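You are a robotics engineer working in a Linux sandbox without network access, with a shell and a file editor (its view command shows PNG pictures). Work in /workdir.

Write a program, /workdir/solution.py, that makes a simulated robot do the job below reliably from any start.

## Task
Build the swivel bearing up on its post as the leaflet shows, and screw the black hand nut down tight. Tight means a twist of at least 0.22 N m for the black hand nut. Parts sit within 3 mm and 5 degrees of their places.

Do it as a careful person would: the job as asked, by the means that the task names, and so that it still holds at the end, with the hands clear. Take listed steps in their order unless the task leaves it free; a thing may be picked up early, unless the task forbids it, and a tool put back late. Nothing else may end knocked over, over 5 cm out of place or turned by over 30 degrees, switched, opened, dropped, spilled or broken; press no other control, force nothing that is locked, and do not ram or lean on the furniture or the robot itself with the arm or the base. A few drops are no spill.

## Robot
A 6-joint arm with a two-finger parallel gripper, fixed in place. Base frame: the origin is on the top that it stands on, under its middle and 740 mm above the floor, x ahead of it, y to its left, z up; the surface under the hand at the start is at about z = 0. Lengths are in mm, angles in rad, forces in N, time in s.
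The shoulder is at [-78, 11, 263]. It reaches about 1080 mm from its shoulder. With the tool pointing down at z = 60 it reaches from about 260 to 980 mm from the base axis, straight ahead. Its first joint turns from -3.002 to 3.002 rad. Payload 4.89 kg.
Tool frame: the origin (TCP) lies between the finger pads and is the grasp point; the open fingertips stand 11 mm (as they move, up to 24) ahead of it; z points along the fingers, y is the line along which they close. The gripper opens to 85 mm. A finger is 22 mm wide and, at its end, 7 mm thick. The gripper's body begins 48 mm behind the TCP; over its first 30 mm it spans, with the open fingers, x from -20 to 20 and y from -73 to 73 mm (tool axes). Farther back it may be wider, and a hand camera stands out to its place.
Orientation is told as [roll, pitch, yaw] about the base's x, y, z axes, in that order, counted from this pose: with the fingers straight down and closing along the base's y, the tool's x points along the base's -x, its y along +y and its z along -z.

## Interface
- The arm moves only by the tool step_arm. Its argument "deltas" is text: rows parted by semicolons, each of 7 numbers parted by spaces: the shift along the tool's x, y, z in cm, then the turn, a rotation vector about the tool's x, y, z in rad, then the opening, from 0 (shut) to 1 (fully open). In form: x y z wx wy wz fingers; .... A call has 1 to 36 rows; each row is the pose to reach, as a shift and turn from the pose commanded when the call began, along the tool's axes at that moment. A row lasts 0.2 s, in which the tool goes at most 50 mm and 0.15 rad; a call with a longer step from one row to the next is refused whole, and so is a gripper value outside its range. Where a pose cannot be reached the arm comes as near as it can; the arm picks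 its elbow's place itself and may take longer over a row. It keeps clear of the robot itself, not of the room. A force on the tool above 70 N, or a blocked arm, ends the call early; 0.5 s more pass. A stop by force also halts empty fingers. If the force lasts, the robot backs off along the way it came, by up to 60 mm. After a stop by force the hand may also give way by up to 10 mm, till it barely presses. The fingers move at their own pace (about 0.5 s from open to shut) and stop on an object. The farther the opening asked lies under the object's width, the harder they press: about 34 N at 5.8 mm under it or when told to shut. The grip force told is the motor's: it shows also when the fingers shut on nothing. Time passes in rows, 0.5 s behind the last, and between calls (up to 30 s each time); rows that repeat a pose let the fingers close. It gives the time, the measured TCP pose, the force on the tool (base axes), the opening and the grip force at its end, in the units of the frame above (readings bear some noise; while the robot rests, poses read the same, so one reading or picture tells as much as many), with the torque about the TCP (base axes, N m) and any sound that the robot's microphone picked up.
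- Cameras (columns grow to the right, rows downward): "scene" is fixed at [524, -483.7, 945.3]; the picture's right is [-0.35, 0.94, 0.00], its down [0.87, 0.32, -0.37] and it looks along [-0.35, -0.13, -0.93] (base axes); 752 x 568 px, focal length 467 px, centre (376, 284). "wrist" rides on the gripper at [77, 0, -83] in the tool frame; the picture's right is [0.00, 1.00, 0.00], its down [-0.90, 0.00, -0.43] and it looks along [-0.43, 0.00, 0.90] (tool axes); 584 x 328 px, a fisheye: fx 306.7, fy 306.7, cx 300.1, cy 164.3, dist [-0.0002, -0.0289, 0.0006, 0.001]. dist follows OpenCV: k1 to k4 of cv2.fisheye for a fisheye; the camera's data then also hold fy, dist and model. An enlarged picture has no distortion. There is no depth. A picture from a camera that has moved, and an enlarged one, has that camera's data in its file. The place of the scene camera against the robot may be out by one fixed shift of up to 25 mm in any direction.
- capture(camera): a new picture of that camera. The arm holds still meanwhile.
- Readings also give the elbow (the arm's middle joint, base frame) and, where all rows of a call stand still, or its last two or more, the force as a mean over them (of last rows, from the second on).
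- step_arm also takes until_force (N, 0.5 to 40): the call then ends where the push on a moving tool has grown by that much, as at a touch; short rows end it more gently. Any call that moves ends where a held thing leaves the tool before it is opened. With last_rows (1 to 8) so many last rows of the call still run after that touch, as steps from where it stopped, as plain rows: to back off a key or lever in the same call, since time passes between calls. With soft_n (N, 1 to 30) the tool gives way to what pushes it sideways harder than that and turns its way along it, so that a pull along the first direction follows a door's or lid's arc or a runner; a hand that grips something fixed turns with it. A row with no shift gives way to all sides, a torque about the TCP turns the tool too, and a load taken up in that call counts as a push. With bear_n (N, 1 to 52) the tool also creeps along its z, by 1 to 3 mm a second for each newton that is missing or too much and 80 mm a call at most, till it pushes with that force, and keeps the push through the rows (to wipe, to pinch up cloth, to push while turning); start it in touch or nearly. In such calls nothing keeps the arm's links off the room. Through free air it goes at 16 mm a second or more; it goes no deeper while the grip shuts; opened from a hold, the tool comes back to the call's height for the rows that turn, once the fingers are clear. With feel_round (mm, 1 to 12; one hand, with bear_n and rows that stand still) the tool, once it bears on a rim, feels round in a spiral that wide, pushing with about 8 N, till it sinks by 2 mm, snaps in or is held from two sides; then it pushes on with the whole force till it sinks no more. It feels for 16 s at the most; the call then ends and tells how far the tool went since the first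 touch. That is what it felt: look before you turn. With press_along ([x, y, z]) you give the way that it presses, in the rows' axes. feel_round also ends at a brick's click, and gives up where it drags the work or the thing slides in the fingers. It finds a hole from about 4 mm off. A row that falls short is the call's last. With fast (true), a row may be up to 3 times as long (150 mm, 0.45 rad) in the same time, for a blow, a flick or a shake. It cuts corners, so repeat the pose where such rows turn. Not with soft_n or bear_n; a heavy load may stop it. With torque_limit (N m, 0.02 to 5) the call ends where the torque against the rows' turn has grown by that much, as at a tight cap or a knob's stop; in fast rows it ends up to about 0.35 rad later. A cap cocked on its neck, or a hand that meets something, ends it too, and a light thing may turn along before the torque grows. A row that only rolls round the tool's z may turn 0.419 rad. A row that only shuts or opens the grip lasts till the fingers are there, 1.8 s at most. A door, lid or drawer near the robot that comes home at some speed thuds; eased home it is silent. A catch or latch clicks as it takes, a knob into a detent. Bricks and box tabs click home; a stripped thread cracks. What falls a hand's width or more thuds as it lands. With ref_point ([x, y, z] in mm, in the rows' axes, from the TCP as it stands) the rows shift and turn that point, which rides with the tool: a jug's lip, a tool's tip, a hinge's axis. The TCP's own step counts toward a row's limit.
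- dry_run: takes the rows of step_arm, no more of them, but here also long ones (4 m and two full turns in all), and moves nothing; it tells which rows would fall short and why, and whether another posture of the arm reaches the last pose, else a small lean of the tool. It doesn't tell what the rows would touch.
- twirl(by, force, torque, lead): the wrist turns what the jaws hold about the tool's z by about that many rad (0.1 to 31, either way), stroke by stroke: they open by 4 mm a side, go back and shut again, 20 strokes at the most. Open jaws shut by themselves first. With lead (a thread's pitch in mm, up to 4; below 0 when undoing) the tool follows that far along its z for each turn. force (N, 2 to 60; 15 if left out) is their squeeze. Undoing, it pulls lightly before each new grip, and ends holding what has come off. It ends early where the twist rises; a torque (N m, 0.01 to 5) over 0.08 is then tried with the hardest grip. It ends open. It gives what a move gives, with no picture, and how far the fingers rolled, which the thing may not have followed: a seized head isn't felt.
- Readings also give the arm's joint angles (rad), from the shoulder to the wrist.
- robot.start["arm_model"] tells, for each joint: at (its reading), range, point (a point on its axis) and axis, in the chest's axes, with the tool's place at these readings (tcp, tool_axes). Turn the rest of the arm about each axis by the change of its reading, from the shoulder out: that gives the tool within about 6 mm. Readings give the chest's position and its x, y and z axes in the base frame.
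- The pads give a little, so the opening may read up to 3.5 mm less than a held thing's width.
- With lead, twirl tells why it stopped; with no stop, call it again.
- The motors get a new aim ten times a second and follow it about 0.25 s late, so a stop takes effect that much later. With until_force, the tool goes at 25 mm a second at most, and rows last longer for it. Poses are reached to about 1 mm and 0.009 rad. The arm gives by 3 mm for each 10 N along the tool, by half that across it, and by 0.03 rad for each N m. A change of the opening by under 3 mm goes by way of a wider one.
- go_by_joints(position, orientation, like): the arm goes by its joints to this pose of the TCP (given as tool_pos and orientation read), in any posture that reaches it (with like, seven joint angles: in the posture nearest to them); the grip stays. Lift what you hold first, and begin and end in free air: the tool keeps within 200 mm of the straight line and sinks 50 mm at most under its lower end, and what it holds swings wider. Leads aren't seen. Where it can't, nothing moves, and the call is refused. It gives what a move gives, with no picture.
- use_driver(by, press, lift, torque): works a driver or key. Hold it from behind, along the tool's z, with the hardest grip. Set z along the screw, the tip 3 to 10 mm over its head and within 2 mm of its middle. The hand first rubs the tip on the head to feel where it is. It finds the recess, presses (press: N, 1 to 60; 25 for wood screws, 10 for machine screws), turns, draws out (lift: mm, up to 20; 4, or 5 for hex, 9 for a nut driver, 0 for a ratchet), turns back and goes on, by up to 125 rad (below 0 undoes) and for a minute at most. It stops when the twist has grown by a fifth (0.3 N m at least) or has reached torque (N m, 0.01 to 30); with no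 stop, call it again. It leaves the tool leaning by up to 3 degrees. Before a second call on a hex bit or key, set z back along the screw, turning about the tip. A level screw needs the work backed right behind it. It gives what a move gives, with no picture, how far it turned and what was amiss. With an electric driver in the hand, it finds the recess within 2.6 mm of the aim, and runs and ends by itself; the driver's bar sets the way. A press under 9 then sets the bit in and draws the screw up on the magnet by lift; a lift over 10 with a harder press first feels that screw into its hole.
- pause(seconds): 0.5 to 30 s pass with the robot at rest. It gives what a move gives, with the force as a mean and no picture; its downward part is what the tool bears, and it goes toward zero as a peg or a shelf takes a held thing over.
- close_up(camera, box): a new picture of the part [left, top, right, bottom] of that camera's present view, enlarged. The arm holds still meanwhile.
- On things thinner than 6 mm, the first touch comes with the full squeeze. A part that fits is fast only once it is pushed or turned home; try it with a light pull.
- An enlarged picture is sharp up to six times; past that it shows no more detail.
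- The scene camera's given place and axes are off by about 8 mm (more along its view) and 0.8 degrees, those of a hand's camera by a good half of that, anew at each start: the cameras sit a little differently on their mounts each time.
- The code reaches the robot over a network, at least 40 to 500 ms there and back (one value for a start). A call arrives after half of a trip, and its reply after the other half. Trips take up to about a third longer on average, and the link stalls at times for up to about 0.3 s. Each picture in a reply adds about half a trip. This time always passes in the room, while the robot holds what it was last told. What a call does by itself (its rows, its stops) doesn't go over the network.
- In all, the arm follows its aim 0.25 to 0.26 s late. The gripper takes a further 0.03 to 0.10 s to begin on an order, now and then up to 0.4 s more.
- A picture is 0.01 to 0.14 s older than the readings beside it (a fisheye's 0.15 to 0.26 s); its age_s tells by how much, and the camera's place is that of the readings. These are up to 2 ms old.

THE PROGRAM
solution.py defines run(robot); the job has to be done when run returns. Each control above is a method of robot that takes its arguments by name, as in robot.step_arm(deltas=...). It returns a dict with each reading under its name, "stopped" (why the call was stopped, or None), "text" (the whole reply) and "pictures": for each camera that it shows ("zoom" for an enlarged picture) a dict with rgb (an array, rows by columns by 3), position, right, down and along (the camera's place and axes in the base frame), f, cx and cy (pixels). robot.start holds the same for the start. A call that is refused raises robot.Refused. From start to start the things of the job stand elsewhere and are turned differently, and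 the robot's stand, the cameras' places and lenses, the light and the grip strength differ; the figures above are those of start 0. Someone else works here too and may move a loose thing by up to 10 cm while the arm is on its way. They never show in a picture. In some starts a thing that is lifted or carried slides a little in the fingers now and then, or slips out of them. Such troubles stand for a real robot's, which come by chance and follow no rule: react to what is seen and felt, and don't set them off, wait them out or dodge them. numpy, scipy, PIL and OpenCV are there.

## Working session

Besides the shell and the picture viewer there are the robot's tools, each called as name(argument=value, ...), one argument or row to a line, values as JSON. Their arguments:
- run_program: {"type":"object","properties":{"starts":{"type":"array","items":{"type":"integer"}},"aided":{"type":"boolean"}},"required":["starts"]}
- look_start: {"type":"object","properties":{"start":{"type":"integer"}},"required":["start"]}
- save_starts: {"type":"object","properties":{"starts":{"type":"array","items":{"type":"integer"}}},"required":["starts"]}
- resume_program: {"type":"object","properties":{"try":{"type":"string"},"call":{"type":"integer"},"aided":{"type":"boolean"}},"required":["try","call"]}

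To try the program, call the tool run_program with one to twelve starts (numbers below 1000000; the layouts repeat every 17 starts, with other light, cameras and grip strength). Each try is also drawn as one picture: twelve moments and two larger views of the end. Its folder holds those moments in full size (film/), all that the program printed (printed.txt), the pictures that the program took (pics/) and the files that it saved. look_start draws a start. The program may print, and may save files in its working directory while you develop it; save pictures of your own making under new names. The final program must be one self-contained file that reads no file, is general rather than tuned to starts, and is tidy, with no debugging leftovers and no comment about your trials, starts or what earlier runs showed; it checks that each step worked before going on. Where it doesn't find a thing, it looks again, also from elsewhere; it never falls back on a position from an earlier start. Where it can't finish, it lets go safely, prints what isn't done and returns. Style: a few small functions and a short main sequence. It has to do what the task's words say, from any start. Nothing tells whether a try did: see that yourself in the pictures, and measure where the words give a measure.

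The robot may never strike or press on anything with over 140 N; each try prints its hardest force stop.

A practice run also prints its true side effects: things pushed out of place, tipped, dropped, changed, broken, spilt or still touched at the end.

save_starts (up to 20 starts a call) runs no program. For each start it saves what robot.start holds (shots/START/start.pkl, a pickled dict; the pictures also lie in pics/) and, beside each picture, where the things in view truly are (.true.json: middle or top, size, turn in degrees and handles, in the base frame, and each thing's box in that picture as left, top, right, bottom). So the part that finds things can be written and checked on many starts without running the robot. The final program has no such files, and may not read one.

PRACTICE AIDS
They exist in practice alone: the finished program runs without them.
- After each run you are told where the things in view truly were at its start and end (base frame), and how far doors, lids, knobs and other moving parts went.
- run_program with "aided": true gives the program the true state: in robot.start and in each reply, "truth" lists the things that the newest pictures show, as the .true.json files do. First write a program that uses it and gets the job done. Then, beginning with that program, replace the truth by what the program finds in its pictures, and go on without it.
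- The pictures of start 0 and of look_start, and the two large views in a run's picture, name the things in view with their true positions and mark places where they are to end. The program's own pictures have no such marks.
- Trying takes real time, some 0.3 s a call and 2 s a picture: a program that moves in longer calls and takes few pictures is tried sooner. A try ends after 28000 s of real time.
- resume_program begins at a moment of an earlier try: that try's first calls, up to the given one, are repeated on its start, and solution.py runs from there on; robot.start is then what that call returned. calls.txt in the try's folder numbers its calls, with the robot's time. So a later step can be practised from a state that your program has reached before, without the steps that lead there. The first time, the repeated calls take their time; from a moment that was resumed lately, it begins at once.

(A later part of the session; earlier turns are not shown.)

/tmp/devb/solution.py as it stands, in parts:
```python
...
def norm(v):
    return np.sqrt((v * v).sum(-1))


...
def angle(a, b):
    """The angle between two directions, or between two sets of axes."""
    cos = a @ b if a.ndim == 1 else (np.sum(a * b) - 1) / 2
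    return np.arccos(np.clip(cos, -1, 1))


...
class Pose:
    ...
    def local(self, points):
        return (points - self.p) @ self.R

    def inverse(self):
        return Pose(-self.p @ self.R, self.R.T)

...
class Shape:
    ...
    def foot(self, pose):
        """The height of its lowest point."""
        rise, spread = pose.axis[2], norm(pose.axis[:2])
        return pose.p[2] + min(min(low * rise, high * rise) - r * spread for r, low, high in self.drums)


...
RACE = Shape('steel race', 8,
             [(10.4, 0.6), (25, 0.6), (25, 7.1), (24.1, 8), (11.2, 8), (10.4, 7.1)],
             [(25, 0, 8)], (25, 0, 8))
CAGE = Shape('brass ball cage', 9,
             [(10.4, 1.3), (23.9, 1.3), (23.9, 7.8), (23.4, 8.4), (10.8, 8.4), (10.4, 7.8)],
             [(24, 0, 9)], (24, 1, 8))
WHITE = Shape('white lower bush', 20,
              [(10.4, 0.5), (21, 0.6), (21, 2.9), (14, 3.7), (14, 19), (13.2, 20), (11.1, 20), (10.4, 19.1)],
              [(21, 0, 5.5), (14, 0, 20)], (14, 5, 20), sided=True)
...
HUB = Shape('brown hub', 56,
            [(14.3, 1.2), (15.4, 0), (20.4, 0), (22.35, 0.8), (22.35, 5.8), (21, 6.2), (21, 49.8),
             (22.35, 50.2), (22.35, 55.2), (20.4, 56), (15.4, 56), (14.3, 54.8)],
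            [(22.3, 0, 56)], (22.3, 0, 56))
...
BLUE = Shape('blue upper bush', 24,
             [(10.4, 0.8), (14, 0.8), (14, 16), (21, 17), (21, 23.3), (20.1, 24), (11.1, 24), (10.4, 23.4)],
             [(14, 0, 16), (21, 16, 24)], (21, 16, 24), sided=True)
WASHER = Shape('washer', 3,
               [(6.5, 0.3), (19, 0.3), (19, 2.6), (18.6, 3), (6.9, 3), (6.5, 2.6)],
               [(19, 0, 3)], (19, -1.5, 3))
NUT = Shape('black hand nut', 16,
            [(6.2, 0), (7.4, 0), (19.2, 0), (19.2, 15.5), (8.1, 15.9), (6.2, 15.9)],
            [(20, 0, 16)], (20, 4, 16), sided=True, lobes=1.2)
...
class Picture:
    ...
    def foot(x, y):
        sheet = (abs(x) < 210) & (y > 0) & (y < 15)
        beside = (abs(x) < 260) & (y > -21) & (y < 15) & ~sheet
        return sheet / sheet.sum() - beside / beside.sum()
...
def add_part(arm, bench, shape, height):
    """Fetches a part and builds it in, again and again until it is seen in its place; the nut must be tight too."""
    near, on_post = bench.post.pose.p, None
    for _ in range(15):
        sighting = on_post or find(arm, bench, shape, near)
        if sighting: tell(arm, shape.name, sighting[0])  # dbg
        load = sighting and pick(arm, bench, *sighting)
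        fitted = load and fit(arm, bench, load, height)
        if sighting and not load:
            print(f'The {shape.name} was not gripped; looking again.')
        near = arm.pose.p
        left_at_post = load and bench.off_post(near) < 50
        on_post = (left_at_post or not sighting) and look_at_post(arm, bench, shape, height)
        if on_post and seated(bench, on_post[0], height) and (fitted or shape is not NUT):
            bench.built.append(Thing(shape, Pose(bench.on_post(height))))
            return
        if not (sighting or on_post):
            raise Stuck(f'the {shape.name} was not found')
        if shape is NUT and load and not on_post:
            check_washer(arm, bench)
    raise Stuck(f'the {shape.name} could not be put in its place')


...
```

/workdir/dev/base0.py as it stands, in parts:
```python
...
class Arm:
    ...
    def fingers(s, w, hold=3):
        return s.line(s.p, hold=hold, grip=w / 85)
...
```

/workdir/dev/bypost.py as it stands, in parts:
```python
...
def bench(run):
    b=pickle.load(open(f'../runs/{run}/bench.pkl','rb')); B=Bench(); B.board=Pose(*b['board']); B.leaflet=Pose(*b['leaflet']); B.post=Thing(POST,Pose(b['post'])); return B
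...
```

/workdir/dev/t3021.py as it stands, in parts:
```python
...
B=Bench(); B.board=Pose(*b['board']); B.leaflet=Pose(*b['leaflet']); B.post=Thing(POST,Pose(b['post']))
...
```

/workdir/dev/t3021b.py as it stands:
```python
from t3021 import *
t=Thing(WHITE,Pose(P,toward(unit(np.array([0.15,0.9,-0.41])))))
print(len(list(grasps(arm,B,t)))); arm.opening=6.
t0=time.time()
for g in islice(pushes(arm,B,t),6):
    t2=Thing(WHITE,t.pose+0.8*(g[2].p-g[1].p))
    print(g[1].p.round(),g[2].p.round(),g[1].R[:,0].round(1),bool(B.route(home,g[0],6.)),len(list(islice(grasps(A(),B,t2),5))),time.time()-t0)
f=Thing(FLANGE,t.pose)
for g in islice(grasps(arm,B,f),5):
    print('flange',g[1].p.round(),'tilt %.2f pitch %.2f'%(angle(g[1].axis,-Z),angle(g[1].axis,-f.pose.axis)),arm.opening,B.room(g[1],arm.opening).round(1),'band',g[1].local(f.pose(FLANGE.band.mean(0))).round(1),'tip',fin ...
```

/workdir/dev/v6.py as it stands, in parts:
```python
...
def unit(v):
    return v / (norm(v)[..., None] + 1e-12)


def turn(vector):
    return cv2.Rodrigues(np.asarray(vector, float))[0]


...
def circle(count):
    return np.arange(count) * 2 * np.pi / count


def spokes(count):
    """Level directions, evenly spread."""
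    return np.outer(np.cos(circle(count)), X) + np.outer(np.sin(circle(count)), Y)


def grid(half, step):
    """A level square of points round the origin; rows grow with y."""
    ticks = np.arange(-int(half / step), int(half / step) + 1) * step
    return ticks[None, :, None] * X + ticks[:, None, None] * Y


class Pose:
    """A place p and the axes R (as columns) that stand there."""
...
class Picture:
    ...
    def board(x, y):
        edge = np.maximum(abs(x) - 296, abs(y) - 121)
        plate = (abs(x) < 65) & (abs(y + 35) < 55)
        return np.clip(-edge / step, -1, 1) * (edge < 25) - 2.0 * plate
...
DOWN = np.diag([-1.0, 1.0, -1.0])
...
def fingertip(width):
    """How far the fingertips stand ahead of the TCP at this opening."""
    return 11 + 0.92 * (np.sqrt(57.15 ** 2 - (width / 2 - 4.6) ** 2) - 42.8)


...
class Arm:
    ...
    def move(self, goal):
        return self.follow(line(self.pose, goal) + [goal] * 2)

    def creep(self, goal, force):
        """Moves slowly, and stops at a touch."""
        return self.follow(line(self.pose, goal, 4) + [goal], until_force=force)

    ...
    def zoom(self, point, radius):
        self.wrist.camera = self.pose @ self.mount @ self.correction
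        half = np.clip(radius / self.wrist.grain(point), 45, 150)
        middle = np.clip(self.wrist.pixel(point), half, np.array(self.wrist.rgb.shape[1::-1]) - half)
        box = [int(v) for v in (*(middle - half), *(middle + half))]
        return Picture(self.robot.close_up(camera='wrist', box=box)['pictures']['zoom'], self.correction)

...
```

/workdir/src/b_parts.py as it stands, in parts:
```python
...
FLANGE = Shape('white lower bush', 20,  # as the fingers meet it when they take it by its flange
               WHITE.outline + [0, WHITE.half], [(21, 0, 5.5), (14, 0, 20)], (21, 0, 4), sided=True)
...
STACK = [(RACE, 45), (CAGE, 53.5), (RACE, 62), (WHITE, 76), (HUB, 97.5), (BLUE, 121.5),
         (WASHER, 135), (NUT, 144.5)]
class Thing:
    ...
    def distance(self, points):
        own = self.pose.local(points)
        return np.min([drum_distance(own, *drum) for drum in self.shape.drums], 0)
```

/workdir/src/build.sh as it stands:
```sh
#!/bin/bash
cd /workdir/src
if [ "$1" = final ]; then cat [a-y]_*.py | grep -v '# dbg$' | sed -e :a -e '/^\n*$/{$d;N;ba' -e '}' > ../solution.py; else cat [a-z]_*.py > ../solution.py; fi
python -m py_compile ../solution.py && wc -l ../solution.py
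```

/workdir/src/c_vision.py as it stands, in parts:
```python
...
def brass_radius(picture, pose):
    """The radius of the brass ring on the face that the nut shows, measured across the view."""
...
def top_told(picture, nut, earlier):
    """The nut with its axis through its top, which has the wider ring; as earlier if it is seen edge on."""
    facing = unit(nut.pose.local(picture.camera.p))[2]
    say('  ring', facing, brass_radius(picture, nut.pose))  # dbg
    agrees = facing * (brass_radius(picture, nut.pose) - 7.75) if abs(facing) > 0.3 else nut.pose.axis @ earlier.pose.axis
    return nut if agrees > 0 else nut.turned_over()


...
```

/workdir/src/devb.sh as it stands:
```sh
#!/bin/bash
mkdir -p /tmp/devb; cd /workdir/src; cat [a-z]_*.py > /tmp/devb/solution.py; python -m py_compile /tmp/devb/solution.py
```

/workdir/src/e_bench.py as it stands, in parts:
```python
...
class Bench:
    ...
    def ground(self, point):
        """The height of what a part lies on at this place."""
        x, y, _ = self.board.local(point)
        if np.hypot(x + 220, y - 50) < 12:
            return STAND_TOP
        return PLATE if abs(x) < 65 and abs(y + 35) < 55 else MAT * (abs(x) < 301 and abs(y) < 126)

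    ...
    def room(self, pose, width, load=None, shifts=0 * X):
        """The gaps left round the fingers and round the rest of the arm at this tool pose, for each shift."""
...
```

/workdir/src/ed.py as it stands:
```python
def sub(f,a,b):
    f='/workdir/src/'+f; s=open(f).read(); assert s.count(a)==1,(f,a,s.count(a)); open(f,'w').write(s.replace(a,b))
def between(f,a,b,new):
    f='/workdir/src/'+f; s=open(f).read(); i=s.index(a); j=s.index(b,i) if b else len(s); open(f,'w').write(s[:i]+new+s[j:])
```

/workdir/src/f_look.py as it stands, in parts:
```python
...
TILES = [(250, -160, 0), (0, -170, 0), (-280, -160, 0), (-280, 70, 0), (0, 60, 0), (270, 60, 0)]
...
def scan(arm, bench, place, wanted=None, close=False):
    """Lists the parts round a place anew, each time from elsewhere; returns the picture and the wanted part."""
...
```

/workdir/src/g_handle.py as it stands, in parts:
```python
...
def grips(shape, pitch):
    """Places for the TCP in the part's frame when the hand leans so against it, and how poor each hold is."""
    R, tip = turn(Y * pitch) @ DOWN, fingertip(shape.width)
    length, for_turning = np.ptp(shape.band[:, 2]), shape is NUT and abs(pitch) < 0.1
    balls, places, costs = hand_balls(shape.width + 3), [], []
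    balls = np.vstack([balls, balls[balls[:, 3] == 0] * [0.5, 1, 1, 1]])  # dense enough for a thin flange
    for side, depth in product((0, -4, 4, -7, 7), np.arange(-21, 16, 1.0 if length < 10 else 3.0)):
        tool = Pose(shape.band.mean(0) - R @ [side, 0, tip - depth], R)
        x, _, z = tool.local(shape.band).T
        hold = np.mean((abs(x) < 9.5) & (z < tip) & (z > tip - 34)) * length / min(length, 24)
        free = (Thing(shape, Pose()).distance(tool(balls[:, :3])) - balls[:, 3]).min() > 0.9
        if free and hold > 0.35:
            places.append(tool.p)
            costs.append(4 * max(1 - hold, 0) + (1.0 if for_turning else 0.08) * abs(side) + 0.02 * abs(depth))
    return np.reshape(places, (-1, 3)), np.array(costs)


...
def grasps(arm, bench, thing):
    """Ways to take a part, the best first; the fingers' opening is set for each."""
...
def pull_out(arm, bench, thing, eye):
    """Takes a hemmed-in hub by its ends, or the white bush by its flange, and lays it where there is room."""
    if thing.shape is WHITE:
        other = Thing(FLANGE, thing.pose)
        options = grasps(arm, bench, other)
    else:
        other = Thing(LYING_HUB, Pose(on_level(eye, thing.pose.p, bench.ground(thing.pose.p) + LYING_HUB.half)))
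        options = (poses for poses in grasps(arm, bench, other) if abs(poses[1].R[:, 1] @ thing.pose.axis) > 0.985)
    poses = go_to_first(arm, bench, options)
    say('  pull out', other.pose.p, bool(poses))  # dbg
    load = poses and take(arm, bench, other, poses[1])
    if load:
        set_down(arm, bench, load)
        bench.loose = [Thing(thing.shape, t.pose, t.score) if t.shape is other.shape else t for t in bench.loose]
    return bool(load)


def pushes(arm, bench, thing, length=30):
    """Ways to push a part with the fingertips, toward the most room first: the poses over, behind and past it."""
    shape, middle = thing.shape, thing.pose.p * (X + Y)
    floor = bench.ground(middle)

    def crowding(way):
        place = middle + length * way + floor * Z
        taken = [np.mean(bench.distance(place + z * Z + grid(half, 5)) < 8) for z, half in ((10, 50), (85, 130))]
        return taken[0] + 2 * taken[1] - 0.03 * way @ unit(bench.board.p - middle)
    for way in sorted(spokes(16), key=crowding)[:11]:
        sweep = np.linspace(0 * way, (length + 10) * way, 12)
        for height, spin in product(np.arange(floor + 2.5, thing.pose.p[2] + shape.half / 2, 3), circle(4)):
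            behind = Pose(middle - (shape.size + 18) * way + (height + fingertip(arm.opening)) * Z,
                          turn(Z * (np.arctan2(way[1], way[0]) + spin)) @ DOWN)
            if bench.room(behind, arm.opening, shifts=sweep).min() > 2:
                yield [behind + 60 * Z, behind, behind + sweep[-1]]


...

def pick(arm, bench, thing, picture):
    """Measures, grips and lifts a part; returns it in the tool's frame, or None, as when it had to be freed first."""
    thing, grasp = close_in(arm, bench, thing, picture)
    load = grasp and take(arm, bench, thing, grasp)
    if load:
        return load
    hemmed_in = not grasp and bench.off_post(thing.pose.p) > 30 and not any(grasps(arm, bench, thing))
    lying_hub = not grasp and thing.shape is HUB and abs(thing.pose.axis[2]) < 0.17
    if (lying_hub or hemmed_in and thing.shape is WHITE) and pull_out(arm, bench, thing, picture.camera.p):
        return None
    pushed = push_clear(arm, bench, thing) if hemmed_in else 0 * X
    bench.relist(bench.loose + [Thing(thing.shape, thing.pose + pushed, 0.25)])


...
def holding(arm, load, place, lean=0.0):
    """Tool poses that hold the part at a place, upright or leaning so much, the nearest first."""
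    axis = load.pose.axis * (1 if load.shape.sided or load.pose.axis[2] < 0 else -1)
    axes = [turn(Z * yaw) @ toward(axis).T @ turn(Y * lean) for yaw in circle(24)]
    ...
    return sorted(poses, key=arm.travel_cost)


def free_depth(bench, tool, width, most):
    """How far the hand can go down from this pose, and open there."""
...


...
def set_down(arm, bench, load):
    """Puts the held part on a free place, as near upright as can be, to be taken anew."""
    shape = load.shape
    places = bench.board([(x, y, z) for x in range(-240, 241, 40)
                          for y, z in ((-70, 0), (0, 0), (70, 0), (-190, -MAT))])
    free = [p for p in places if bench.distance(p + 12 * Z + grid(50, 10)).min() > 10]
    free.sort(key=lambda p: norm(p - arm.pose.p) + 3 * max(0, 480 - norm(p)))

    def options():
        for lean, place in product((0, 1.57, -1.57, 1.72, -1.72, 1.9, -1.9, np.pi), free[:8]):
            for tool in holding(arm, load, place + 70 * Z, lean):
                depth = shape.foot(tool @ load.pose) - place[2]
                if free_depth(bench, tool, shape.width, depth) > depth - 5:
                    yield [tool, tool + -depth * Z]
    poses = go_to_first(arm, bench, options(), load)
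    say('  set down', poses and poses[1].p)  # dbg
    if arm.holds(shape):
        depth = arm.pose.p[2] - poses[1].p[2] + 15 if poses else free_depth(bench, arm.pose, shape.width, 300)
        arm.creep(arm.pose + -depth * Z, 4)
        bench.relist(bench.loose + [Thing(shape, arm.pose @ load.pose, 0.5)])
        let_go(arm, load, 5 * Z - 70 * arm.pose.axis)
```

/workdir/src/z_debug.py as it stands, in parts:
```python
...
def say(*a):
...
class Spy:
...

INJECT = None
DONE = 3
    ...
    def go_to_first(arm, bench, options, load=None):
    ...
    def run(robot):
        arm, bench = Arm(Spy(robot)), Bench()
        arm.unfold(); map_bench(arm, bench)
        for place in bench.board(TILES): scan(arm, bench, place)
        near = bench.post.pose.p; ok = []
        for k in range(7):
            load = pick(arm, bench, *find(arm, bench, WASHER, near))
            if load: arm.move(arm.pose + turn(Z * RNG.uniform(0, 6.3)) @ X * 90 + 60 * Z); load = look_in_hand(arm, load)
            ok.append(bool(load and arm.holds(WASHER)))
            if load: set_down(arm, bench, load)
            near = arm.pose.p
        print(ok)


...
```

```bash
cd /workdir/src; python - <<'E'
from ed import *
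sub('g_handle.py','''        hold = np.mean((abs(x) < 9.5) & (z < tip) & (z > tip - 34))''','''        hold = np.mean((abs(x) < 9.5) & (z < tip - overlap) & (z > tip - 34))''')
sub('g_handle.py','''    R, tip = turn(Y * pitch) @ DOWN, fingertip(shape.width)
''','''    R, tip, overlap = turn(Y * pitch) @ DOWN, fingertip(shape.width), 3 * (shape is FLANGE)
''')
s=open('g_handle.py').read()
a=s.index('def pushes'); b=s.index('def pick(')
s=s[:a]+'''def pushes(arm, bench, thing, length=35):
    """Ways to push a part to where it can be gripped: the poses over, behind and past it; shuts the fingers."""
    shape, middle = thing.shape, thing.pose.p * (X + Y)
    floor = bench.ground(middle)

    def crowding(way):
        place = middle + length * way + floor * Z
        low, high = (np.mean(bench.distance(place + z * Z + grid(half, 5)) < 8) for z, half in ((10, 50), (85, 130)))
        in_reach = any(grasps(arm, bench, Thing(shape, thing.pose + length * way)))
        return low + 2 * high - in_reach - 0.03 * way @ unit(bench.board.p - middle)
    ways, arm.opening = sorted(spokes(16), key=crowding)[:11], 6.0
    for way, height, spin in product(ways, np.arange(floor + 2.5, thing.pose.p[2] + shape.half / 2, 3), circle(4)):
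        behind = Pose(middle - (shape.size + 18) * way + (height + fingertip(arm.opening)) * Z,
                      turn(Z * (np.arctan2(way[1], way[0]) + spin)) @ DOWN)
        sweep = np.linspace(0 * way, (length + 10) * way, 12)
        if bench.room(behind, arm.opening, shifts=sweep).min() > 2:
            yield [behind + 60 * Z, behind, behind + sweep[-1]]


def push_clear(arm, bench, thing):
    """Gently pushes a hemmed-in part a little way with the fingertips; returns by how much."""
    poses, pushed = go_to_first(arm, bench, pushes(arm, bench, thing)), 0 * X
    say('  push', *([poses[1].p, poses[2].p] if poses else [None]))  # dbg
    if poses:
        if not arm.creep(poses[1], 4):
            arm.creep(poses[2], 4)
            pushed = 0.8 * (arm.pose.p - poses[1].p)
            arm.move(arm.pose + -0.2 * pushed)
        arm.move(arm.pose + 70 * Z)
    return pushed


'''+s[b:]
open('g_handle.py','w').write(s)
sub('z_debug.py','''        for place in bench.board(TILES): scan(arm, bench, place)
        for shape, height in STACK[DONE''','''        for place in bench.board(TILES[-2:]): scan(arm, bench, place, STACK[DONE][0])
        for shape, height in STACK[DONE''')
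E
./devb.sh; cat ../dev/fuzz3.log;  cd ../dev; timeout 60 python t3021b.py; cd ../src;  sed -i "s/^INJECT = None/INJECT = 'resume'/" z_debug.py; ./build.sh; sed -i "s/^INJECT = 'resume'/INJECT = None/" z_debug.py
```

```text
flange0 12 14 white lower bush [ 785. -393.   17.] [-0.7 -0.5 -0.4] [-315.  100.    6.] leaf 110 nb 44 2s
flange0 20 4 white lower bush [ 780. -139.   17.] [-0.9  0.2 -0.4] [-311.  -58.    6.] leaf 201 nb 110 1s
flange0 30 3 white lower bush [ 457. -301.   28.] [-0.  -0.9 -0.4] [14. 55. 17.] leaf 111 nb 40 4s
nopush 49 0 white lower bush [  33. -536.   28.] [ 0.5 -0.8 -0.4] [69. 61. 17.] leaf 110 nb 46 8s
flange0 71 6 white lower bush [ 688. -373.   17.] [-0.4  0.8 -0.4] [-316.   79.    6.] leaf 115 nb 107 2s
flange0 83 16 white lower bush [ 645. -220.   28.] [-0.1  0.9 -0.4] [-175.  -74.   17.] leaf 239 nb 37 6s
flange0 90 15 white lower bush [ 677. -228.   28.] [ 0.8 -0.5 -0.4] [-206.   34.   17.] leaf 140 nb 60 1s
flange0 91 16 white lower bush [ 786. -255.   17.] [-0.7 -0.6 -0.4] [-316.  -38.    6.] leaf 214 nb 200 2s
0
[ 190. -325.   39.] [ 148. -307.   39.] [ 0.9 -0.4  0. ] True 5 8.56456446647644
[ 190. -325.   39.] [ 148. -307.   39.] [0.4 0.9 0. ] True 5 9.103571653366089
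[ 190. -325.   39.] [ 148. -307.   39.] [-0.9  0.4  0. ] True 5 9.633411169052124
[ 190. -325.   39.] [ 148. -307.   39.] [-0.4 -0.9  0. ] True 5 10.036935567855835
[ 190. -325.   42.] [ 148. -307.   42.] [ 0.9 -0.4  0. ] True 5 10.533918619155884
[ 190. -325.   42.] [ 148. -307.   42.] [0.4 0.9 0. ] True 5 11.002291917800903
flange [ 154. -316.   38.] tilt 0.15 pitch 1.96 60 [ 2.6 31.6] band [-0. -0. 18.] tip 21.990639157283468 True
flange [ 154. -316.   38.] tilt 0.15 pitch 1.96 60 [ 2.6 31.6] band [-0. -0. 18.] tip 21.990639157283468 True
flange [ 154. -316.   38.] tilt 0.15 pitch 1.96 60 [ 2.6 24.5] band [ 0.  0. 18.] tip 21.990639157283468 True
flange [ 154. -316.   38.] tilt 0.15 pitch 1.96 60 [ 2.6 24.5] band [ 0.  0. 18.] tip 21.990639157283468 True
flange [ 149. -315.   38.] tilt 0.09 pitch 1.96 60 [10.9 10.5] band [-0.  0. 18.] tip 21.990639157283468 True
1575 ../solution.py
```

```bash
cd /workdir/src; python - <<'E'
from ed import *
sub('g_handle.py','''        bench.loose = [Thing(thing.shape, t.pose, t.score) if t.shape is other.shape else t for t in bench.loose]
''','')
E
./devb.sh; sed -i "s/^INJECT = None/INJECT = 'resume'/" z_debug.py; ./build.sh; sed -i "s/^INJECT = 'resume'/INJECT = None/" z_debug.py
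```

```text
1574 ../solution.py
```

resume_program(
  try="066_start3021",
  call=182,
  aided=true,
)

```text
start 3021: the program crashed; ended at 968 s after 246 calls; force stops 0; side effects: none; picture: runs/068_start3021/film.png
truly, at the start (base frame, mm): steel bearing race middle [782.0, -242.0, 11.0], turned -95.0 degrees; brass ball cage middle [453.0, -307.0, 16.0], turned -8.0 degrees; steel bearing race middle [641.0, -121.0, 15.0], turned 148.0 degrees; white lower bush middle [162.0, -330.0, 18.0], turned -15.0 degrees; brown swivel hub middle [349.0, -362.0, 39.0], turned -162.0 degrees; blue upper bush middle [254.0, -365.0, 23.0], turned 52.0 degrees; wide top washer middle [690.0, -295.0, 22.0], turned 0.0 degrees; black hand nut middle [333.0, -276.0, 19.0], turned -4.0 degrees; swivel post middle [470.0, -210.0, 79.0], turned -180.0 degrees; swivel job board middle [470.0, -245.0, 13.0], turned -180.0 degrees; swivel leaflet middle [556.0, -515.0, 133.0], turned 177.0 degrees
truly, at the end (base frame, mm): steel bearing race middle [470.0, -210.0, 62.0], turned -108.0 degrees; brass ball cage middle [470.0, -210.0, 54.0], turned 3.0 degrees; steel bearing race middle [470.0, -210.0, 45.0], turned 130.0 degrees; white lower bush middle [446.0, -49.0, 10.0], turned 48.0 degrees; brown swivel hub middle [349.0, -362.0, 39.0], turned -162.0 degrees; blue upper bush middle [254.0, -365.0, 23.0], turned 52.0 degrees; wide top washer middle [690.0, -295.0, 22.0], turned 0.0 degrees; black hand nut middle [333.0, -276.0, 19.0], turned -4.0 degrees; swivel post middle [470.0, -210.0, 79.0], turned -180.0 degrees; swivel job board middle [470.0, -245.0, 13.0], turned -180.0 degrees
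The white lower bush was not gripped; looking again.
The white lower bush was not gripped; looking again.
The white lower bush was not gripped; looking again.
The white lower bush was not gripped; looking again.
The white lower bush was not gripped; looking again.
The white lower bush was not gripped; looking again.
The white lower bush was not gripped; looking again.
The white lower bush was not gripped; looking again.
The white lower bush was not gripped; looking again.
The white lower bush was not gripped; looking again.
The white lower bush was not gripped; looking again.
The white lower bush was not gripped; looking again.
The white lower bush was not gripped; looking again.
The white lower bush was not gripped; looking again.
The white lower bush was not gripped; looking again.
Traceback (most recent call last):
  File "solution.py", line 1573, in run
    for shape, height in STACK[DONE:DONE + 1]: add_part(arm, bench, shape, height)
                                               ~~~~~~~~^^^^^^^^^^^^^^^^^^^^^^^^^^^
  File "solution.py", line 1355, in add_part
    raise Stuck(f'the {shape.name} could not be put in its place')
<run_path>.Stuck: the white lower bush could not be put in its place
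```

```bash
cd /workdir; cp dev/v6.py solution.py; cut -c1-200 runs/068_start3021/notes.txt; python - <<'E'
from PIL import Image, ImageDraw
import glob
fs=sorted(glob.glob('runs/068_start3021/pics/*zoom.png'))
print(len(fs)); n=len(fs)
fs=fs[7:43]
W=Image.new('RGB',(9*170,(len(fs)+8)//9*170))
for i,f in enumerate(fs):
    im=Image.open(f).convert('RGB'); im.thumbnail((170,170)); ImageDraw.Draw(im).text((3,3),str(i+7),fill='red'); W.paste(im,(i%9*170,i//9*170))
W.save('dev/s3021.png')
E
```

```text
2 post None
3 post None
7 POST 0.55 [471.0 -210.2 79.0] [-0.3 2.7 15.8] [0.01 -0.17 -0.18]
14 white lower bush 0.56 [153.3 -309.9 17.4] lean 114 err [1.3 -0.9 0.4] true lean 114
14   no grasp
14   pull out [153.3 -309.9 17.4] True
14   grip 41.20 [0.45 -0.07 0.41] tilt 0.16 pitch 1.96 [-2.9 0.7 0.8]
14   carry [165.6 -317.6 109.6] [464.3 -68.3 87.1] top 220.00 37 turn 0.55
14   set down [464.3 -68.3 38.1]
14   stop stopped in row 15: the force on the tool changed by as much as was ask [464.1 -67.6 37.0] [0.20 0.30 -0.40] 40.70
16 white lower bush 0.68 [486.5 -26.7 10.0] lean 179 err [0.52 0.31 0.00] true lean 180
17   near 0.66 [486.3 -26.9 10.0] lean 179 err [0.32 0.11 0.00] true lean 180 vs 0.66 [0.04 -0.01 -0.10] 0.0
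17   grip 41.60 [-0.62 -0.17 0.21] tilt 0.00 pitch 3.13 [0.40 -0.60 -0.20]
18 white lower bush 0.69 [487.8 -27.5 10.0] lean 180 err [1.8 -0.5 0.0] true lean 180
19   near 0.60 [487.6 -27.1 10.0] lean 179 err [1.6 -0.1 0.0] true lean 180 vs 0.60 [0.05 -0.05 0.16] 0.0
19   grip 41.60 [0.21 -0.28 -0.09] tilt 0.00 pitch 3.12 [-0.60 0.10 0.60]
20 white lower bush 0.69 [487.8 -27.1 10.0] lean 180 err [0.8 -1.1 0.0] true lean 180
21   near 0.63 [488.1 -26.4 10.0] lean 179 err [1.1 -0.4 0.0] true lean 180 vs 0.63 [-0.4 1.3 -3.2] 0.0
21   stop stopped in row 18: the force on the tool changed by as much as was ask [489.0 -26.6 34.8] [0.20 -0.30 0.10] 46.10
22 white lower bush 0.66 [439.4 -48.8 10.0] lean 179 err [1.4 0.2 0.0] true lean 180
23   near 0.64 [438.9 -48.9 10.0] lean 180 err [0.88 0.08 0.00] true lean 180 vs 0.64 [-0.2 -0.6 -1.5] 0.0
23   grip 41.50 [0.12 0.66 -0.59] tilt 0.00 pitch 3.14 [-0.40 -0.10 0.20]
24 white lower bush 0.68 [439.9 -49.1 10.0] lean 178 err [0.85 0.92 0.00] true lean 180
25   near 0.68 [439.5 -49.0 10.0] lean 180 err [0.5 1.0 0.0] true lean 180 vs 0.68 [-0.05 -0.16 -0.39] 0.0
25   grip 41.40 [0.17 0.12 0.01] tilt 0.00 pitch 3.14 [0.60 0.20 -0.30]
26 white lower bush 0.70 [440.5 -50.5 10.0] lean 180 err [1.5 -0.5 0.0] true lean 180
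27   near 0.64 [440.9 -49.9 10.0] lean 179 err [1.9 0.1 0.0] true lean 180 vs 0.64 [-0.4 1.4 -3.4] 0.0
27   grip 41.70 [0.32 0.12 0.21] tilt 0.00 pitch 3.12 [0.40 -0.10 0.60]
28 white lower bush 0.70 [443.2 -49.3 10.0] lean 180 err [2.2 -0.3 0.0] true lean 180
29   near 0.64 [442.8 -49.2 10.0] lean 179 err [1.8 -0.2 0.0] true lean 180 vs 0.64 [-0.28 0.28 -0.89] 0.0
29   grip 41.60 [-0.32 -0.25 -0.39] tilt 0.00 pitch 3.11 [-0.4 0.2 1.2]
30 white lower bush 0.69 [442.6 -48.3 10.0] lean 178 err [0.57 -0.28 0.00] true lean 180
31   near 0.72 [442.4 -48.6 10.0] lean 179 err [0.43 -0.63 0.00] true lean 180 vs 0.72 [0.7 0.2 -1.6] 0.0
31   grip 41.20 [0.17 -0.02 -0.19] tilt 0.00 pitch 3.13 [-0.7 -0.8 1.1]
32 white lower bush 0.70 [443.2 -48.6 10.0] lean 178 err [1.2 0.4 0.0] true lean 180
33   near 0.57 [442.6 -48.2 10.0] lean 179 err [0.61 0.78 0.00] true lean 180 vs 0.57 [0.11 0.40 0.97] 0.0
33   grip 41.70 [-0.11 -0.64 -0.19] tilt 0.00 pitch 3.13 [-0.60 0.20 0.40]
34 white lower bush 0.68 [443.6 -49.1 10.0] lean 179 err [1.6 -0.1 0.0] true lean 180
35   near 0.67 [443.3 -48.2 10.0] lean 179 err [1.3 0.8 0.0] true lean 180 vs 0.67 [-0.1 -0.4 -1.0] 0.0
35   grip 41.70 [-0.42 0.35 -0.09] tilt 0.00 pitch 3.13 [-0.40 -0.40 -0.30]
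36 white lower bush 0.67 [444.4 -49.4 10.0] lean 180 err [1.4 -0.4 0.0] true lean 180
37   near 0.67 [444.3 -49.2 10.0] lean 180 err [1.3 -0.2 0.0] true lean 180 vs 0.67 [-0.03 0.10 -0.25] 0.0
37   grip 41.70 [-0.12 -0.03 0.41] tilt 0.00 pitch 3.13 [1.00 0.20 -0.30]
38 white lower bush 0.68 [444.7 -48.6 10.0] lean 179 err [0.69 0.39 0.00] true lean 180
39   near 0.72 [444.8 -49.0 10.0] lean 180 err [0.78 0.01 0.00] true lean 180 vs 0.72 [0.7 0.4 -1.8] 0.0
39   grip 40.90 [0.22 0.33 0.11] tilt 0.00 pitch 3.13 [0.60 -0.50 -0.10]
40 white lower bush 0.72 [445.5 -49.0 10.0] lean 179 err [1.5 -0.0 0.0] true lean 180
41   near 0.63 [444.9 -49.1 10.0] lean 178 err [0.85 -0.07 0.00] true lean 180 vs 0.63 [0.3 -1.0 -2.4] 0.0
41   grip 41.80 [0.35 0.02 -0.29] tilt 0.00 pitch 3.12 [0.50 -0.40 0.40]
42 white lower bush 0.69 [445.7 -49.1 10.0] lean 180 err [0.74 -0.10 0.00] true lean 180
43   near 0.73 [445.8 -48.3 10.0] lean 180 err [0.77 0.69 0.00] true lean 180 vs 0.73 [-0.11 -0.39 -0.93] 0.0
43   grip 41.90 [0.03 0.15 0.81] tilt 0.00 pitch 3.14 [0.20 0.40 -0.20]
44
```

View /workdir/dev/s3021.png

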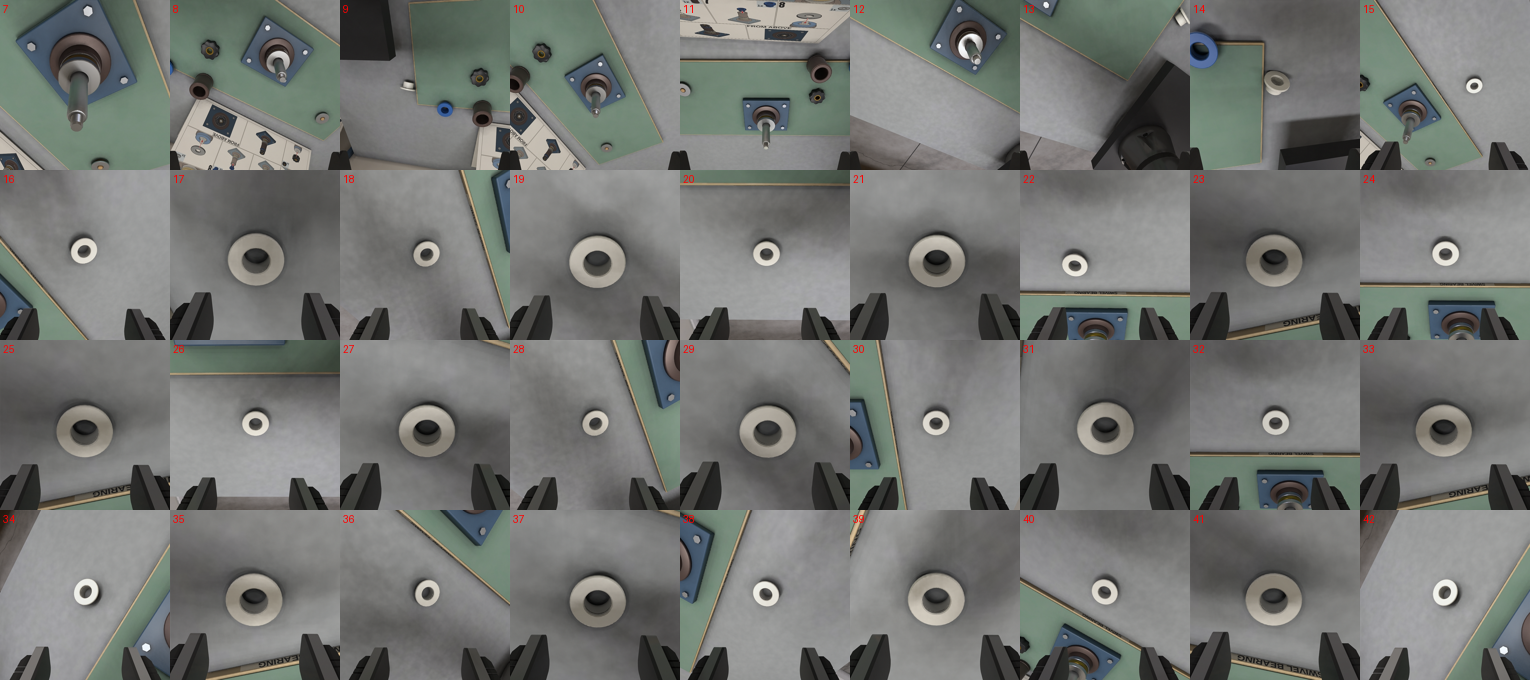

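```bash
cd /workdir/src; cp /tmp/devb/solution.py /tmp/oldb.py; python - <<'E'
from ed import *
sub('g_handle.py','''        if free and hold > 0.35:
''','''        if free and hold > 0.35 and not (shape is WHITE and abs(pitch) > 2):  # its flange shields the barrel
''')
sub('g_handle.py','''    def options():
        for lean, place in product((0, 1.57, -1.57, 1.72, -1.72, 1.9, -1.9, np.pi), free[:8]):
''','''    at_rest = (2.0, -2.0) if shape in (WHITE, FLANGE) else ()  # on its flange's rim and its barrel's end

    def options():
        for lean, place in product((0, *at_rest, 1.57, -1.57, 1.72, -1.72, 1.9, -1.9, np.pi), free[:8]):
''')
sub('g_handle.py','''480 - norm(p)))

    at_rest''','''480 - norm(p)))
    at_rest''')
E
./devb.sh; cd ../dev; cat > t3021c.py <<'E'
from t3021 import *
# grips that a dense finger model rejects
for shape in (RACE,CAGE,WHITE,FLANGE,HUB,BLUE,WASHER,NUT):
    pad=shape.width/2+1.5; tip=fingertip(shape.width+3)
    pts=np.array([(x,s*pad,tip-b) for x in np.arange(-11,11.1,2) for b in np.arange(0,37,1.) for s in (-1,1)])
    bad=[]
    for pitch in circle(32)-np.pi:
        P_,C=grips(shape,pitch); R=turn(Y*pitch)@DOWN
        d=[Thing(shape,Pose()).distance(Pose(p,R)(pts)).min() for p in P_]
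        if len(d) and min(d)<-0.3: bad.append((round(float(pitch),2),int(sum(np.array(d)<-0.3)),len(d),round(float(min(d)),1),round(float(d[C.argmin()]),1)))
    print(shape.name,shape.width,bad)
t=Thing(WHITE,Pose([486,-27,10],turn(np.pi*X)))
print('barrel',any(grasps(arm,B,t)))
f=Thing(FLANGE,t.pose)
for g in islice(grasps(arm,B,f),3):
    ld=Thing(FLANGE,g[1].inverse()@f.pose); place=np.array([480,-55,0.]); ok=[]
    for lean in (0,2.0,-2.0,1.57,-1.57):
        ok.append(sum(free_depth(B,tool,42,FLANGE.foot(tool@ld.pose))>FLANGE.foot(tool@ld.pose)-5 for tool in holding(arm,ld,place+70*Z,lean)))
    print('flange',g[1].p.round(),'tilt %.2f pitch %.2f'%(angle(g[1].axis,-Z),angle(g[1].axis,-f.pose.axis)),B.room(g[1],arm.opening).round(1),g[1].local(f.pose(FLANGE.band.mean(0))).round(1),ok)
E
timeout 80 python t3021c.py; cd ../src; sed -i "s/^INJECT = None/INJECT = 'resume'/" z_debug.py; ./build.sh; sed -i "s/^INJECT = 'resume'/INJECT = None/" z_debug.py
```

```text
steel race 50 []
brass ball cage 48 []
white lower bush 28 []
white lower bush 42 []
brown hub 44.6 []
blue upper bush 42 []
washer 38 []
black hand nut 40 []
barrel False
flange [490. -13.  27.] tilt 0.98 pitch 2.16 [ 7.9 23. ] [ 0. -0. 17.] [0, np.int64(24), 0, np.int64(22), 0]
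flange [490. -13.  27.] tilt 0.98 pitch 2.16 [ 7.9 23. ] [ 0. -0. 17.] [0, np.int64(24), 0, np.int64(22), 0]
flange [494. -35.  31.] tilt 0.98 pitch 2.16 [11.1 17.8] [-4. -0. 17.] [0, np.int64(24), 0, np.int64(21), 0]
1575 ../solution.py
```

```bash
cd /workdir/src; cat >> z_debug.py <<'E'
    _holding, _down = holding, set_down
    def holding(arm, load, place, lean=0.0):
        return _holding(arm, load, place, lean * 1.38 if abs(lean) == 2.0 and not TRUE.get('down') else lean)
    def set_down(arm, bench, load):
        _down(arm, bench, load); TRUE['down'] = 1
E
sed -i "s/^INJECT = None/INJECT = 'resume'/" z_debug.py; ./build.sh; sed -i "s/^INJECT = 'resume'/INJECT = None/" z_debug.py; sed -i 's/    for _ in range(15):/    for _ in range(7):/' ../solution.py; tail -22 ../solution.py
```

```text
1580 ../solution.py
            q = Q[max(int(m[1]) - 1 - len(first), 0)]
            e, f, s, t, _ = skeleton(q); P = np.vstack([np.linspace(e, f, 24), np.linspace(f, s, 3), t, np.linspace(SHOULDER, e, 24)])
            g = norm((P - (-80, -170, 0))[:, :2]) - 75
            print(q2, q3, int(m[1]) - len(first), 'swing %.2f gap %.1f at %d, upper arm %.1f' % (q[0], g[:28].min(), g[:28].argmin(), g[28:].min()))


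if INJECT == 'resume':
    def run(robot):
        spy = Spy(robot); spy.start = dict(robot.pause(seconds=0.5))
        spy.start['pictures'] = {c: robot.capture(camera=c)['pictures'][c] for c in ('scene', 'wrist')}
        arm, bench = Arm(spy), Bench()
        arm.move(arm.pose + 100 * Z)
        arm.unfold(); map_bench(arm, bench)
        bench.built = [Thing(s, Pose(bench.on_post(h))) for s, h in STACK[:DONE]]
        for place in bench.board(TILES[-2:]): scan(arm, bench, place, STACK[DONE][0])
        for shape, height in STACK[DONE:DONE + 1]: add_part(arm, bench, shape, height)
        print('ok')
    _holding, _down = holding, set_down
    def holding(arm, load, place, lean=0.0):
        return _holding(arm, load, place, lean * 1.38 if abs(lean) == 2.0 and not TRUE.get('down') else lean)
    def set_down(arm, bench, load):
        _down(arm, bench, load); TRUE['down'] = 1
```

resume_program(
  try="066_start3021",
  call=182,
  aided=true,
)

```text
start 3021: the program ran to its end; ended at 703 s after 99 calls; force stops 0; side effects: none; picture: runs/069_start3021/film.png
truly, at the start (base frame, mm): steel bearing race middle [782.0, -242.0, 11.0], turned -95.0 degrees; brass ball cage middle [453.0, -307.0, 16.0], turned -8.0 degrees; steel bearing race middle [641.0, -121.0, 15.0], turned 148.0 degrees; white lower bush middle [162.0, -330.0, 18.0], turned -15.0 degrees; brown swivel hub middle [349.0, -362.0, 39.0], turned -162.0 degrees; blue upper bush middle [254.0, -365.0, 23.0], turned 52.0 degrees; wide top washer middle [690.0, -295.0, 22.0], turned 0.0 degrees; black hand nut middle [333.0, -276.0, 19.0], turned -4.0 degrees; swivel post middle [470.0, -210.0, 79.0], turned -180.0 degrees; swivel job board middle [470.0, -245.0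, 13.0], turned -180.0 degrees; swivel leaflet middle [556.0, -515.0, 133.0], turned 177.0 degrees
truly, at the end (base frame, mm): steel bearing race middle [469.0, -210.0, 62.0], turned -108.0 degrees; brass ball cage middle [470.0, -210.0, 54.0], turned 3.0 degrees; steel bearing race middle [470.0, -210.0, 45.0], turned 130.0 degrees; white lower bush middle [470.0, -210.0, 76.0], turned 93.0 degrees; brown swivel hub middle [349.0, -362.0, 39.0], turned -162.0 degrees; blue upper bush middle [254.0, -365.0, 23.0], turned 52.0 degrees; wide top washer middle [690.0, -295.0, 22.0], turned 0.0 degrees; black hand nut middle [333.0, -276.0, 19.0], turned -4.0 degrees; swivel post middle [470.0, -210.0, 79.0], turned 180.0 degrees; swivel job board middle [470.0, -245.0, 13.0], turned -180.0 degrees; swivel leaflet middle [556.0, -515.0, 133.0], turned 177.0 degrees
The white lower bush was not gripped; looking again.
The white lower bush was not gripped; looking again.
The white lower bush slipped from the fingers.
ok
```

```bash
cd /workdir; cut -c1-200 runs/069_start3021/notes.txt; cd src; grep -n '^INJECT' z_debug.py; ./build.sh final; cp ../solution.py ../dev/v7.py; cd ..; diff dev/v6.py solution.py; python -m pyflakes solution.py; awk 'length>120' solution.py
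```

```text
2   dry [407.9 -96.6 191.9]  21, 22 (row 20: the arm would meet the robot
3 post 0.28
5 POST 0.28 [473.7 -209.2 79.0] [5.7 5.9 11.1] [0.70 -0.91 0.14]
8 white lower bush 0.55 [152.0 -312.8 19.5] lean 114 err [0.0 -3.8 2.5] true lean 114
8   no grasp
8   pull out [152.0 -312.8 19.5] True
8   grip 41.40 [0.05 -0.12 -0.05] tilt 0.28 pitch 1.77 [-0.10 0.70 0.60]
8   carry [166.8 -309.8 111.3] [627.3 -169.0 101.7] top 231.97 43 turn 1.34
8   set down [627.3 -169.0 46.1]
8   stop stopped in row 15: the force on the tool changed by as much as was ask [627.7 -169.5 50.7] [-0.60 1.00 0.50] 41.40
10 white lower bush 0.68 [632.4 -169.9 21.0] lean 179 err [1.4 3.1 0.0] true lean 180
10   no grasp
10   pull out [632.4 -169.9 21.0] True
10   grip 41.40 [0.32 0.11 -0.38] tilt 0.98 pitch 2.16 [0.00 -0.70 -0.40]
10   carry [600.3 -225.6 83.7] [631.8 -166.6 100.7] top 130.00 19 turn 1.35
10   set down [631.8 -166.6 47.9]
10   stop stopped in row 16: the force on the tool changed by as much as was ask [632.5 -166.9 44.0] [0.50 0.10 0.00] 40.80
12   not there white lower bush [640.6 -185.6 24.6] 0.21
13 white lower bush 0.65 [640.9 -177.3 31.2] lean 115 err [5.9 -1.3 3.2] true lean 114
14   near 0.40 [639.7 -178.5 32.9] lean 117 err [4.7 -2.5 4.9] true lean 114 vs 0.40 [0.00 0.00 0.00] 0.0
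14   grip 26.70 [-0.56 -0.67 -0.26] tilt 0.87 pitch 1.18 [0.60 -0.40 0.20]
14   carry [649.7 -246.5 90.0] [490.0 -208.6 194.4] top 220.00 33 turn 2.50
15   hand 0.28 [471.1 -211.1 177.3] lean 7 err [4.1 -3.1 1.3] true lean 8 vs 1.00 [1.9 2.1 0.0] 7.2
15   stop stopped in row 7: the force on the tool changed by as much as was aske [490.7 -204.6 163.1] [0.30 -0.40 0.10] 26.70
15   blocked [0.0 0.1 23.1]
15   stop stopped in row 5: it sank and bears again, or is held from two sides;  [492.4 -208.1 148.0] [0.70 -0.70 0.00] 25.60
15   slid [1.5 -3.7 53.9] [1.7 -3.4 8.0]
15   carry [491.1 -204.6 195.3] [490.2 -203.0 195.3] top 220.00 6 turn 0.10
16   hand: not seen
16   stop stopped in row 9: the force on the tool changed by as much as was aske [491.0 -204.4 155.8] [2.0 -3.0 -4.7] 24.90
16   blocked [0.8 -1.4 15.6]
16   stop stopped in row 5: the held thing left the tool; the commanded pose is  [497.6 -206.0 151.3] [-0.40 -0.50 -1.00] 19.70
16   slid [7.1 -1.9 57.0] [7.4 -3.0 11.1]
17   on post 0.64 [-2.9 -5.1 0.0] 0.70
43:INJECT = None
1362 ../solution.py
197a198,199
> FLANGE = Shape('white lower bush', 20,  # as the fingers meet it when they take it by its flange
>                WHITE.outline + [0, WHITE.half], [(21, 0, 5.5), (14, 0, 20)], (21, 0, 4), sided=True)
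682a685,687
>     def off_post(self, point):
>         return norm((point - self.post.pose.p)[:2])
> 
873,874c878
<         off_post = norm((thing.pose.p - bench.post.pose.p)[:2]) > 30
<         return off_post and bench.from_leaflet(on_level(eye, thing.pose.p, 13)) > 0
---
>         return bench.off_post(thing.pose.p) > 30 and bench.from_leaflet(on_level(eye, thing.pose.p, 13)) > 0
930c934
<     beside = [t for t in fits([picture], sum(guesses, [])) if norm((t.pose.p - bench.post.pose.p)[:2]) > 22]
---
>     beside = [t for t in fits([picture], sum(guesses, [])) if bench.off_post(t.pose.p) > 22]
961c965
<     R, tip = turn(Y * pitch) @ DOWN, fingertip(shape.width)
---
>     R, tip, overlap = turn(Y * pitch) @ DOWN, fingertip(shape.width), 3 * (shape is FLANGE)
968c972
<         hold = np.mean((abs(x) < 9.5) & (z < tip) & (z > tip - 34)) * length / min(length, 24)
---
>         hold = np.mean((abs(x) < 9.5) & (z < tip - overlap) & (z > tip - 34)) * length / min(length, 24)
970c974
<         if free and hold > 0.35:
---
>         if free and hold > 0.35 and not (shape is WHITE and abs(pitch) > 2):  # its flange shields the barrel
1025a1030,1035
> def edge_on_alike(picture, seen, earlier):
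>     """Whether a part is seen edge on, which makes for a weak fit, and lies as an earlier picture showed it."""
>     edge_on = abs(unit(picture.camera.p - seen.pose.p) @ seen.pose.axis) < 0.35
>     return edge_on and norm(seen.pose.p - earlier.pose.p) < 12 and angle(seen.pose.axis, earlier.pose.axis) < 0.2
> 
> 
1035c1045
<         if not seen or seen.score < 0.35:
---
>         if not seen or seen.score < 0.35 and not edge_on_alike(near, seen, thing):
1072c1082
<             threaded = norm((thing.pose.p - bench.post.pose.p)[:2]) < 10
---
>             threaded = bench.off_post(thing.pose.p) < 10
1082,1087c1092,1101
< def pull_out(arm, bench, hub, eye):
<     """Takes a hub that has rolled against something by its ends, and lays it where there is room."""
<     lying = Thing(LYING_HUB, Pose(on_level(eye, hub.pose.p, bench.ground(hub.pose.p) + LYING_HUB.half)))
<     by_ends = (poses for poses in grasps(arm, bench, lying) if abs(poses[1].R[:, 1] @ hub.pose.axis) > 0.985)
<     poses = go_to_first(arm, bench, by_ends)
<     load = poses and take(arm, bench, lying, poses[1])
---
> def pull_out(arm, bench, thing, eye):
>     """Takes a hemmed-in hub by its ends, or the white bush by its flange, and lays it where there is room."""
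>     if thing.shape is WHITE:
>         other = Thing(FLANGE, thing.pose)
>         options = grasps(arm, bench, other)
>     else:
>         other = Thing(LYING_HUB, Pose(on_level(eye, thing.pose.p, bench.ground(thing.pose.p) + LYING_HUB.half)))
>         options = (poses for poses in grasps(arm, bench, other) if abs(poses[1].R[:, 1] @ thing.pose.axis) > 0.985)
>     poses = go_to_first(arm, bench, options)
>     load = poses and take(arm, bench, other, poses[1])
1092a1107,1137
> def pushes(arm, bench, thing, length=35):
>     """Ways to push a part to where it can be gripped: the poses over, behind and past it; shuts the fingers."""
>     shape, middle = thing.shape, thing.pose.p * (X + Y)
>     floor = bench.ground(middle)
> 
>     def crowding(way):
>         place = middle + length * way + floor * Z
>         low, high = (np.mean(bench.distance(place + z * Z + grid(half, 5)) < 8) for z, half in ((10, 50), (85, 130)))
>         in_reach = any(grasps(arm, bench, Thing(shape, thing.pose + length * way)))
>         return low + 2 * high - in_reach - 0.03 * way @ unit(bench.board.p - middle)
>     ways, arm.opening = sorted(spokes(16), key=crowding)[:11], 6.0
>     for way, height, spin in product(ways, np.arange(floor + 2.5, thing.pose.p[2] + shape.half / 2, 3), circle(4)):
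>         behind = Pose(middle - (shape.size + 18) * way + (height + fingertip(arm.opening)) * Z,
>                       turn(Z * (np.arctan2(way[1], way[0]) + spin)) @ DOWN)
>         sweep = np.linspace(0 * way, (length + 10) * way, 12)
>         if bench.room(behind, arm.opening, shifts=sweep).min() > 2:
>             yield [behind + 60 * Z, behind, behind + sweep[-1]]
> 
> 
> def push_clear(arm, bench, thing):
>     """Gently pushes a hemmed-in part a little way with the fingertips; returns by how much."""
>     poses, pushed = go_to_first(arm, bench, pushes(arm, bench, thing)), 0 * X
>     if poses:
>         if not arm.creep(poses[1], 4):
>             arm.creep(poses[2], 4)
>             pushed = 0.8 * (arm.pose.p - poses[1].p)
>             arm.move(arm.pose + -0.2 * pushed)
>         arm.move(arm.pose + 70 * Z)
>     return pushed
> 
> 
1094c1139
<     """Measures, grips and lifts a part; returns it in the tool's frame, or None."""
---
>     """Measures, grips and lifts a part; returns it in the tool's frame, or None, as when it had to be freed first."""
1096,1100c1141,1146
<     if grasp:
<         load = take(arm, bench, thing, grasp)
<         if load:
<             return load
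<     elif thing.shape is HUB and abs(thing.pose.axis[2]) < 0.17 and pull_out(arm, bench, thing, picture.camera.p):
---
>     load = grasp and take(arm, bench, thing, grasp)
>     if load:
>         return load
>     hemmed_in = not grasp and bench.off_post(thing.pose.p) > 30 and not any(grasps(arm, bench, thing))
>     lying_hub = not grasp and thing.shape is HUB and abs(thing.pose.axis[2]) < 0.17
>     if (lying_hub or hemmed_in and thing.shape is WHITE) and pull_out(arm, bench, thing, picture.camera.p):
1102c1148,1149
<     bench.relist(bench.loose + [Thing(thing.shape, thing.pose, 0.25)])
---
>     pushed = push_clear(arm, bench, thing) if hemmed_in else 0 * X
>     bench.relist(bench.loose + [Thing(thing.shape, thing.pose + pushed, 0.25)])
1142a1190
>     at_rest = (2.0, -2.0) if shape in (WHITE, FLANGE) else ()  # on its flange's rim and its barrel's end
1145c1193
<         for lean, place in product((0, 1.57, -1.57, 1.72, -1.72, 1.9, -1.9, np.pi), free[:8]):
---
>         for lean, place in product((0, *at_rest, 1.57, -1.57, 1.72, -1.72, 1.9, -1.9, np.pi), free[:8]):
1273c1321
<         left_at_post = load and norm((near - bench.post.pose.p)[:2]) < 50
---
>         left_at_post = load and bench.off_post(near) < 50
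    agrees = facing * (brass_radius(picture, nut.pose) - 7.75) if abs(facing) > 0.3 else nut.pose.axis @ earlier.pose.axis
python3.13: No module named pyflakes
```

```bash
cd /workdir/src; python - <<'E'
from ed import *
sub('c_vision.py','''    agrees = facing * (brass_radius(picture, nut.pose) - 7.75) if abs(facing) > 0.3 else nut.pose.axis @ earlier.pose.axis
''','''    agrees = (facing * (brass_radius(picture, nut.pose) - 7.75) if abs(facing) > 0.3
              else nut.pose.axis @ earlier.pose.axis)
''')
E
./build.sh final; cp ../solution.py ../dev/v7.py; grep -n "say(\|tell(\|dbg\|INJECT\|pickle\|open(" ../solution.py
```

```text
1363 ../solution.py
```

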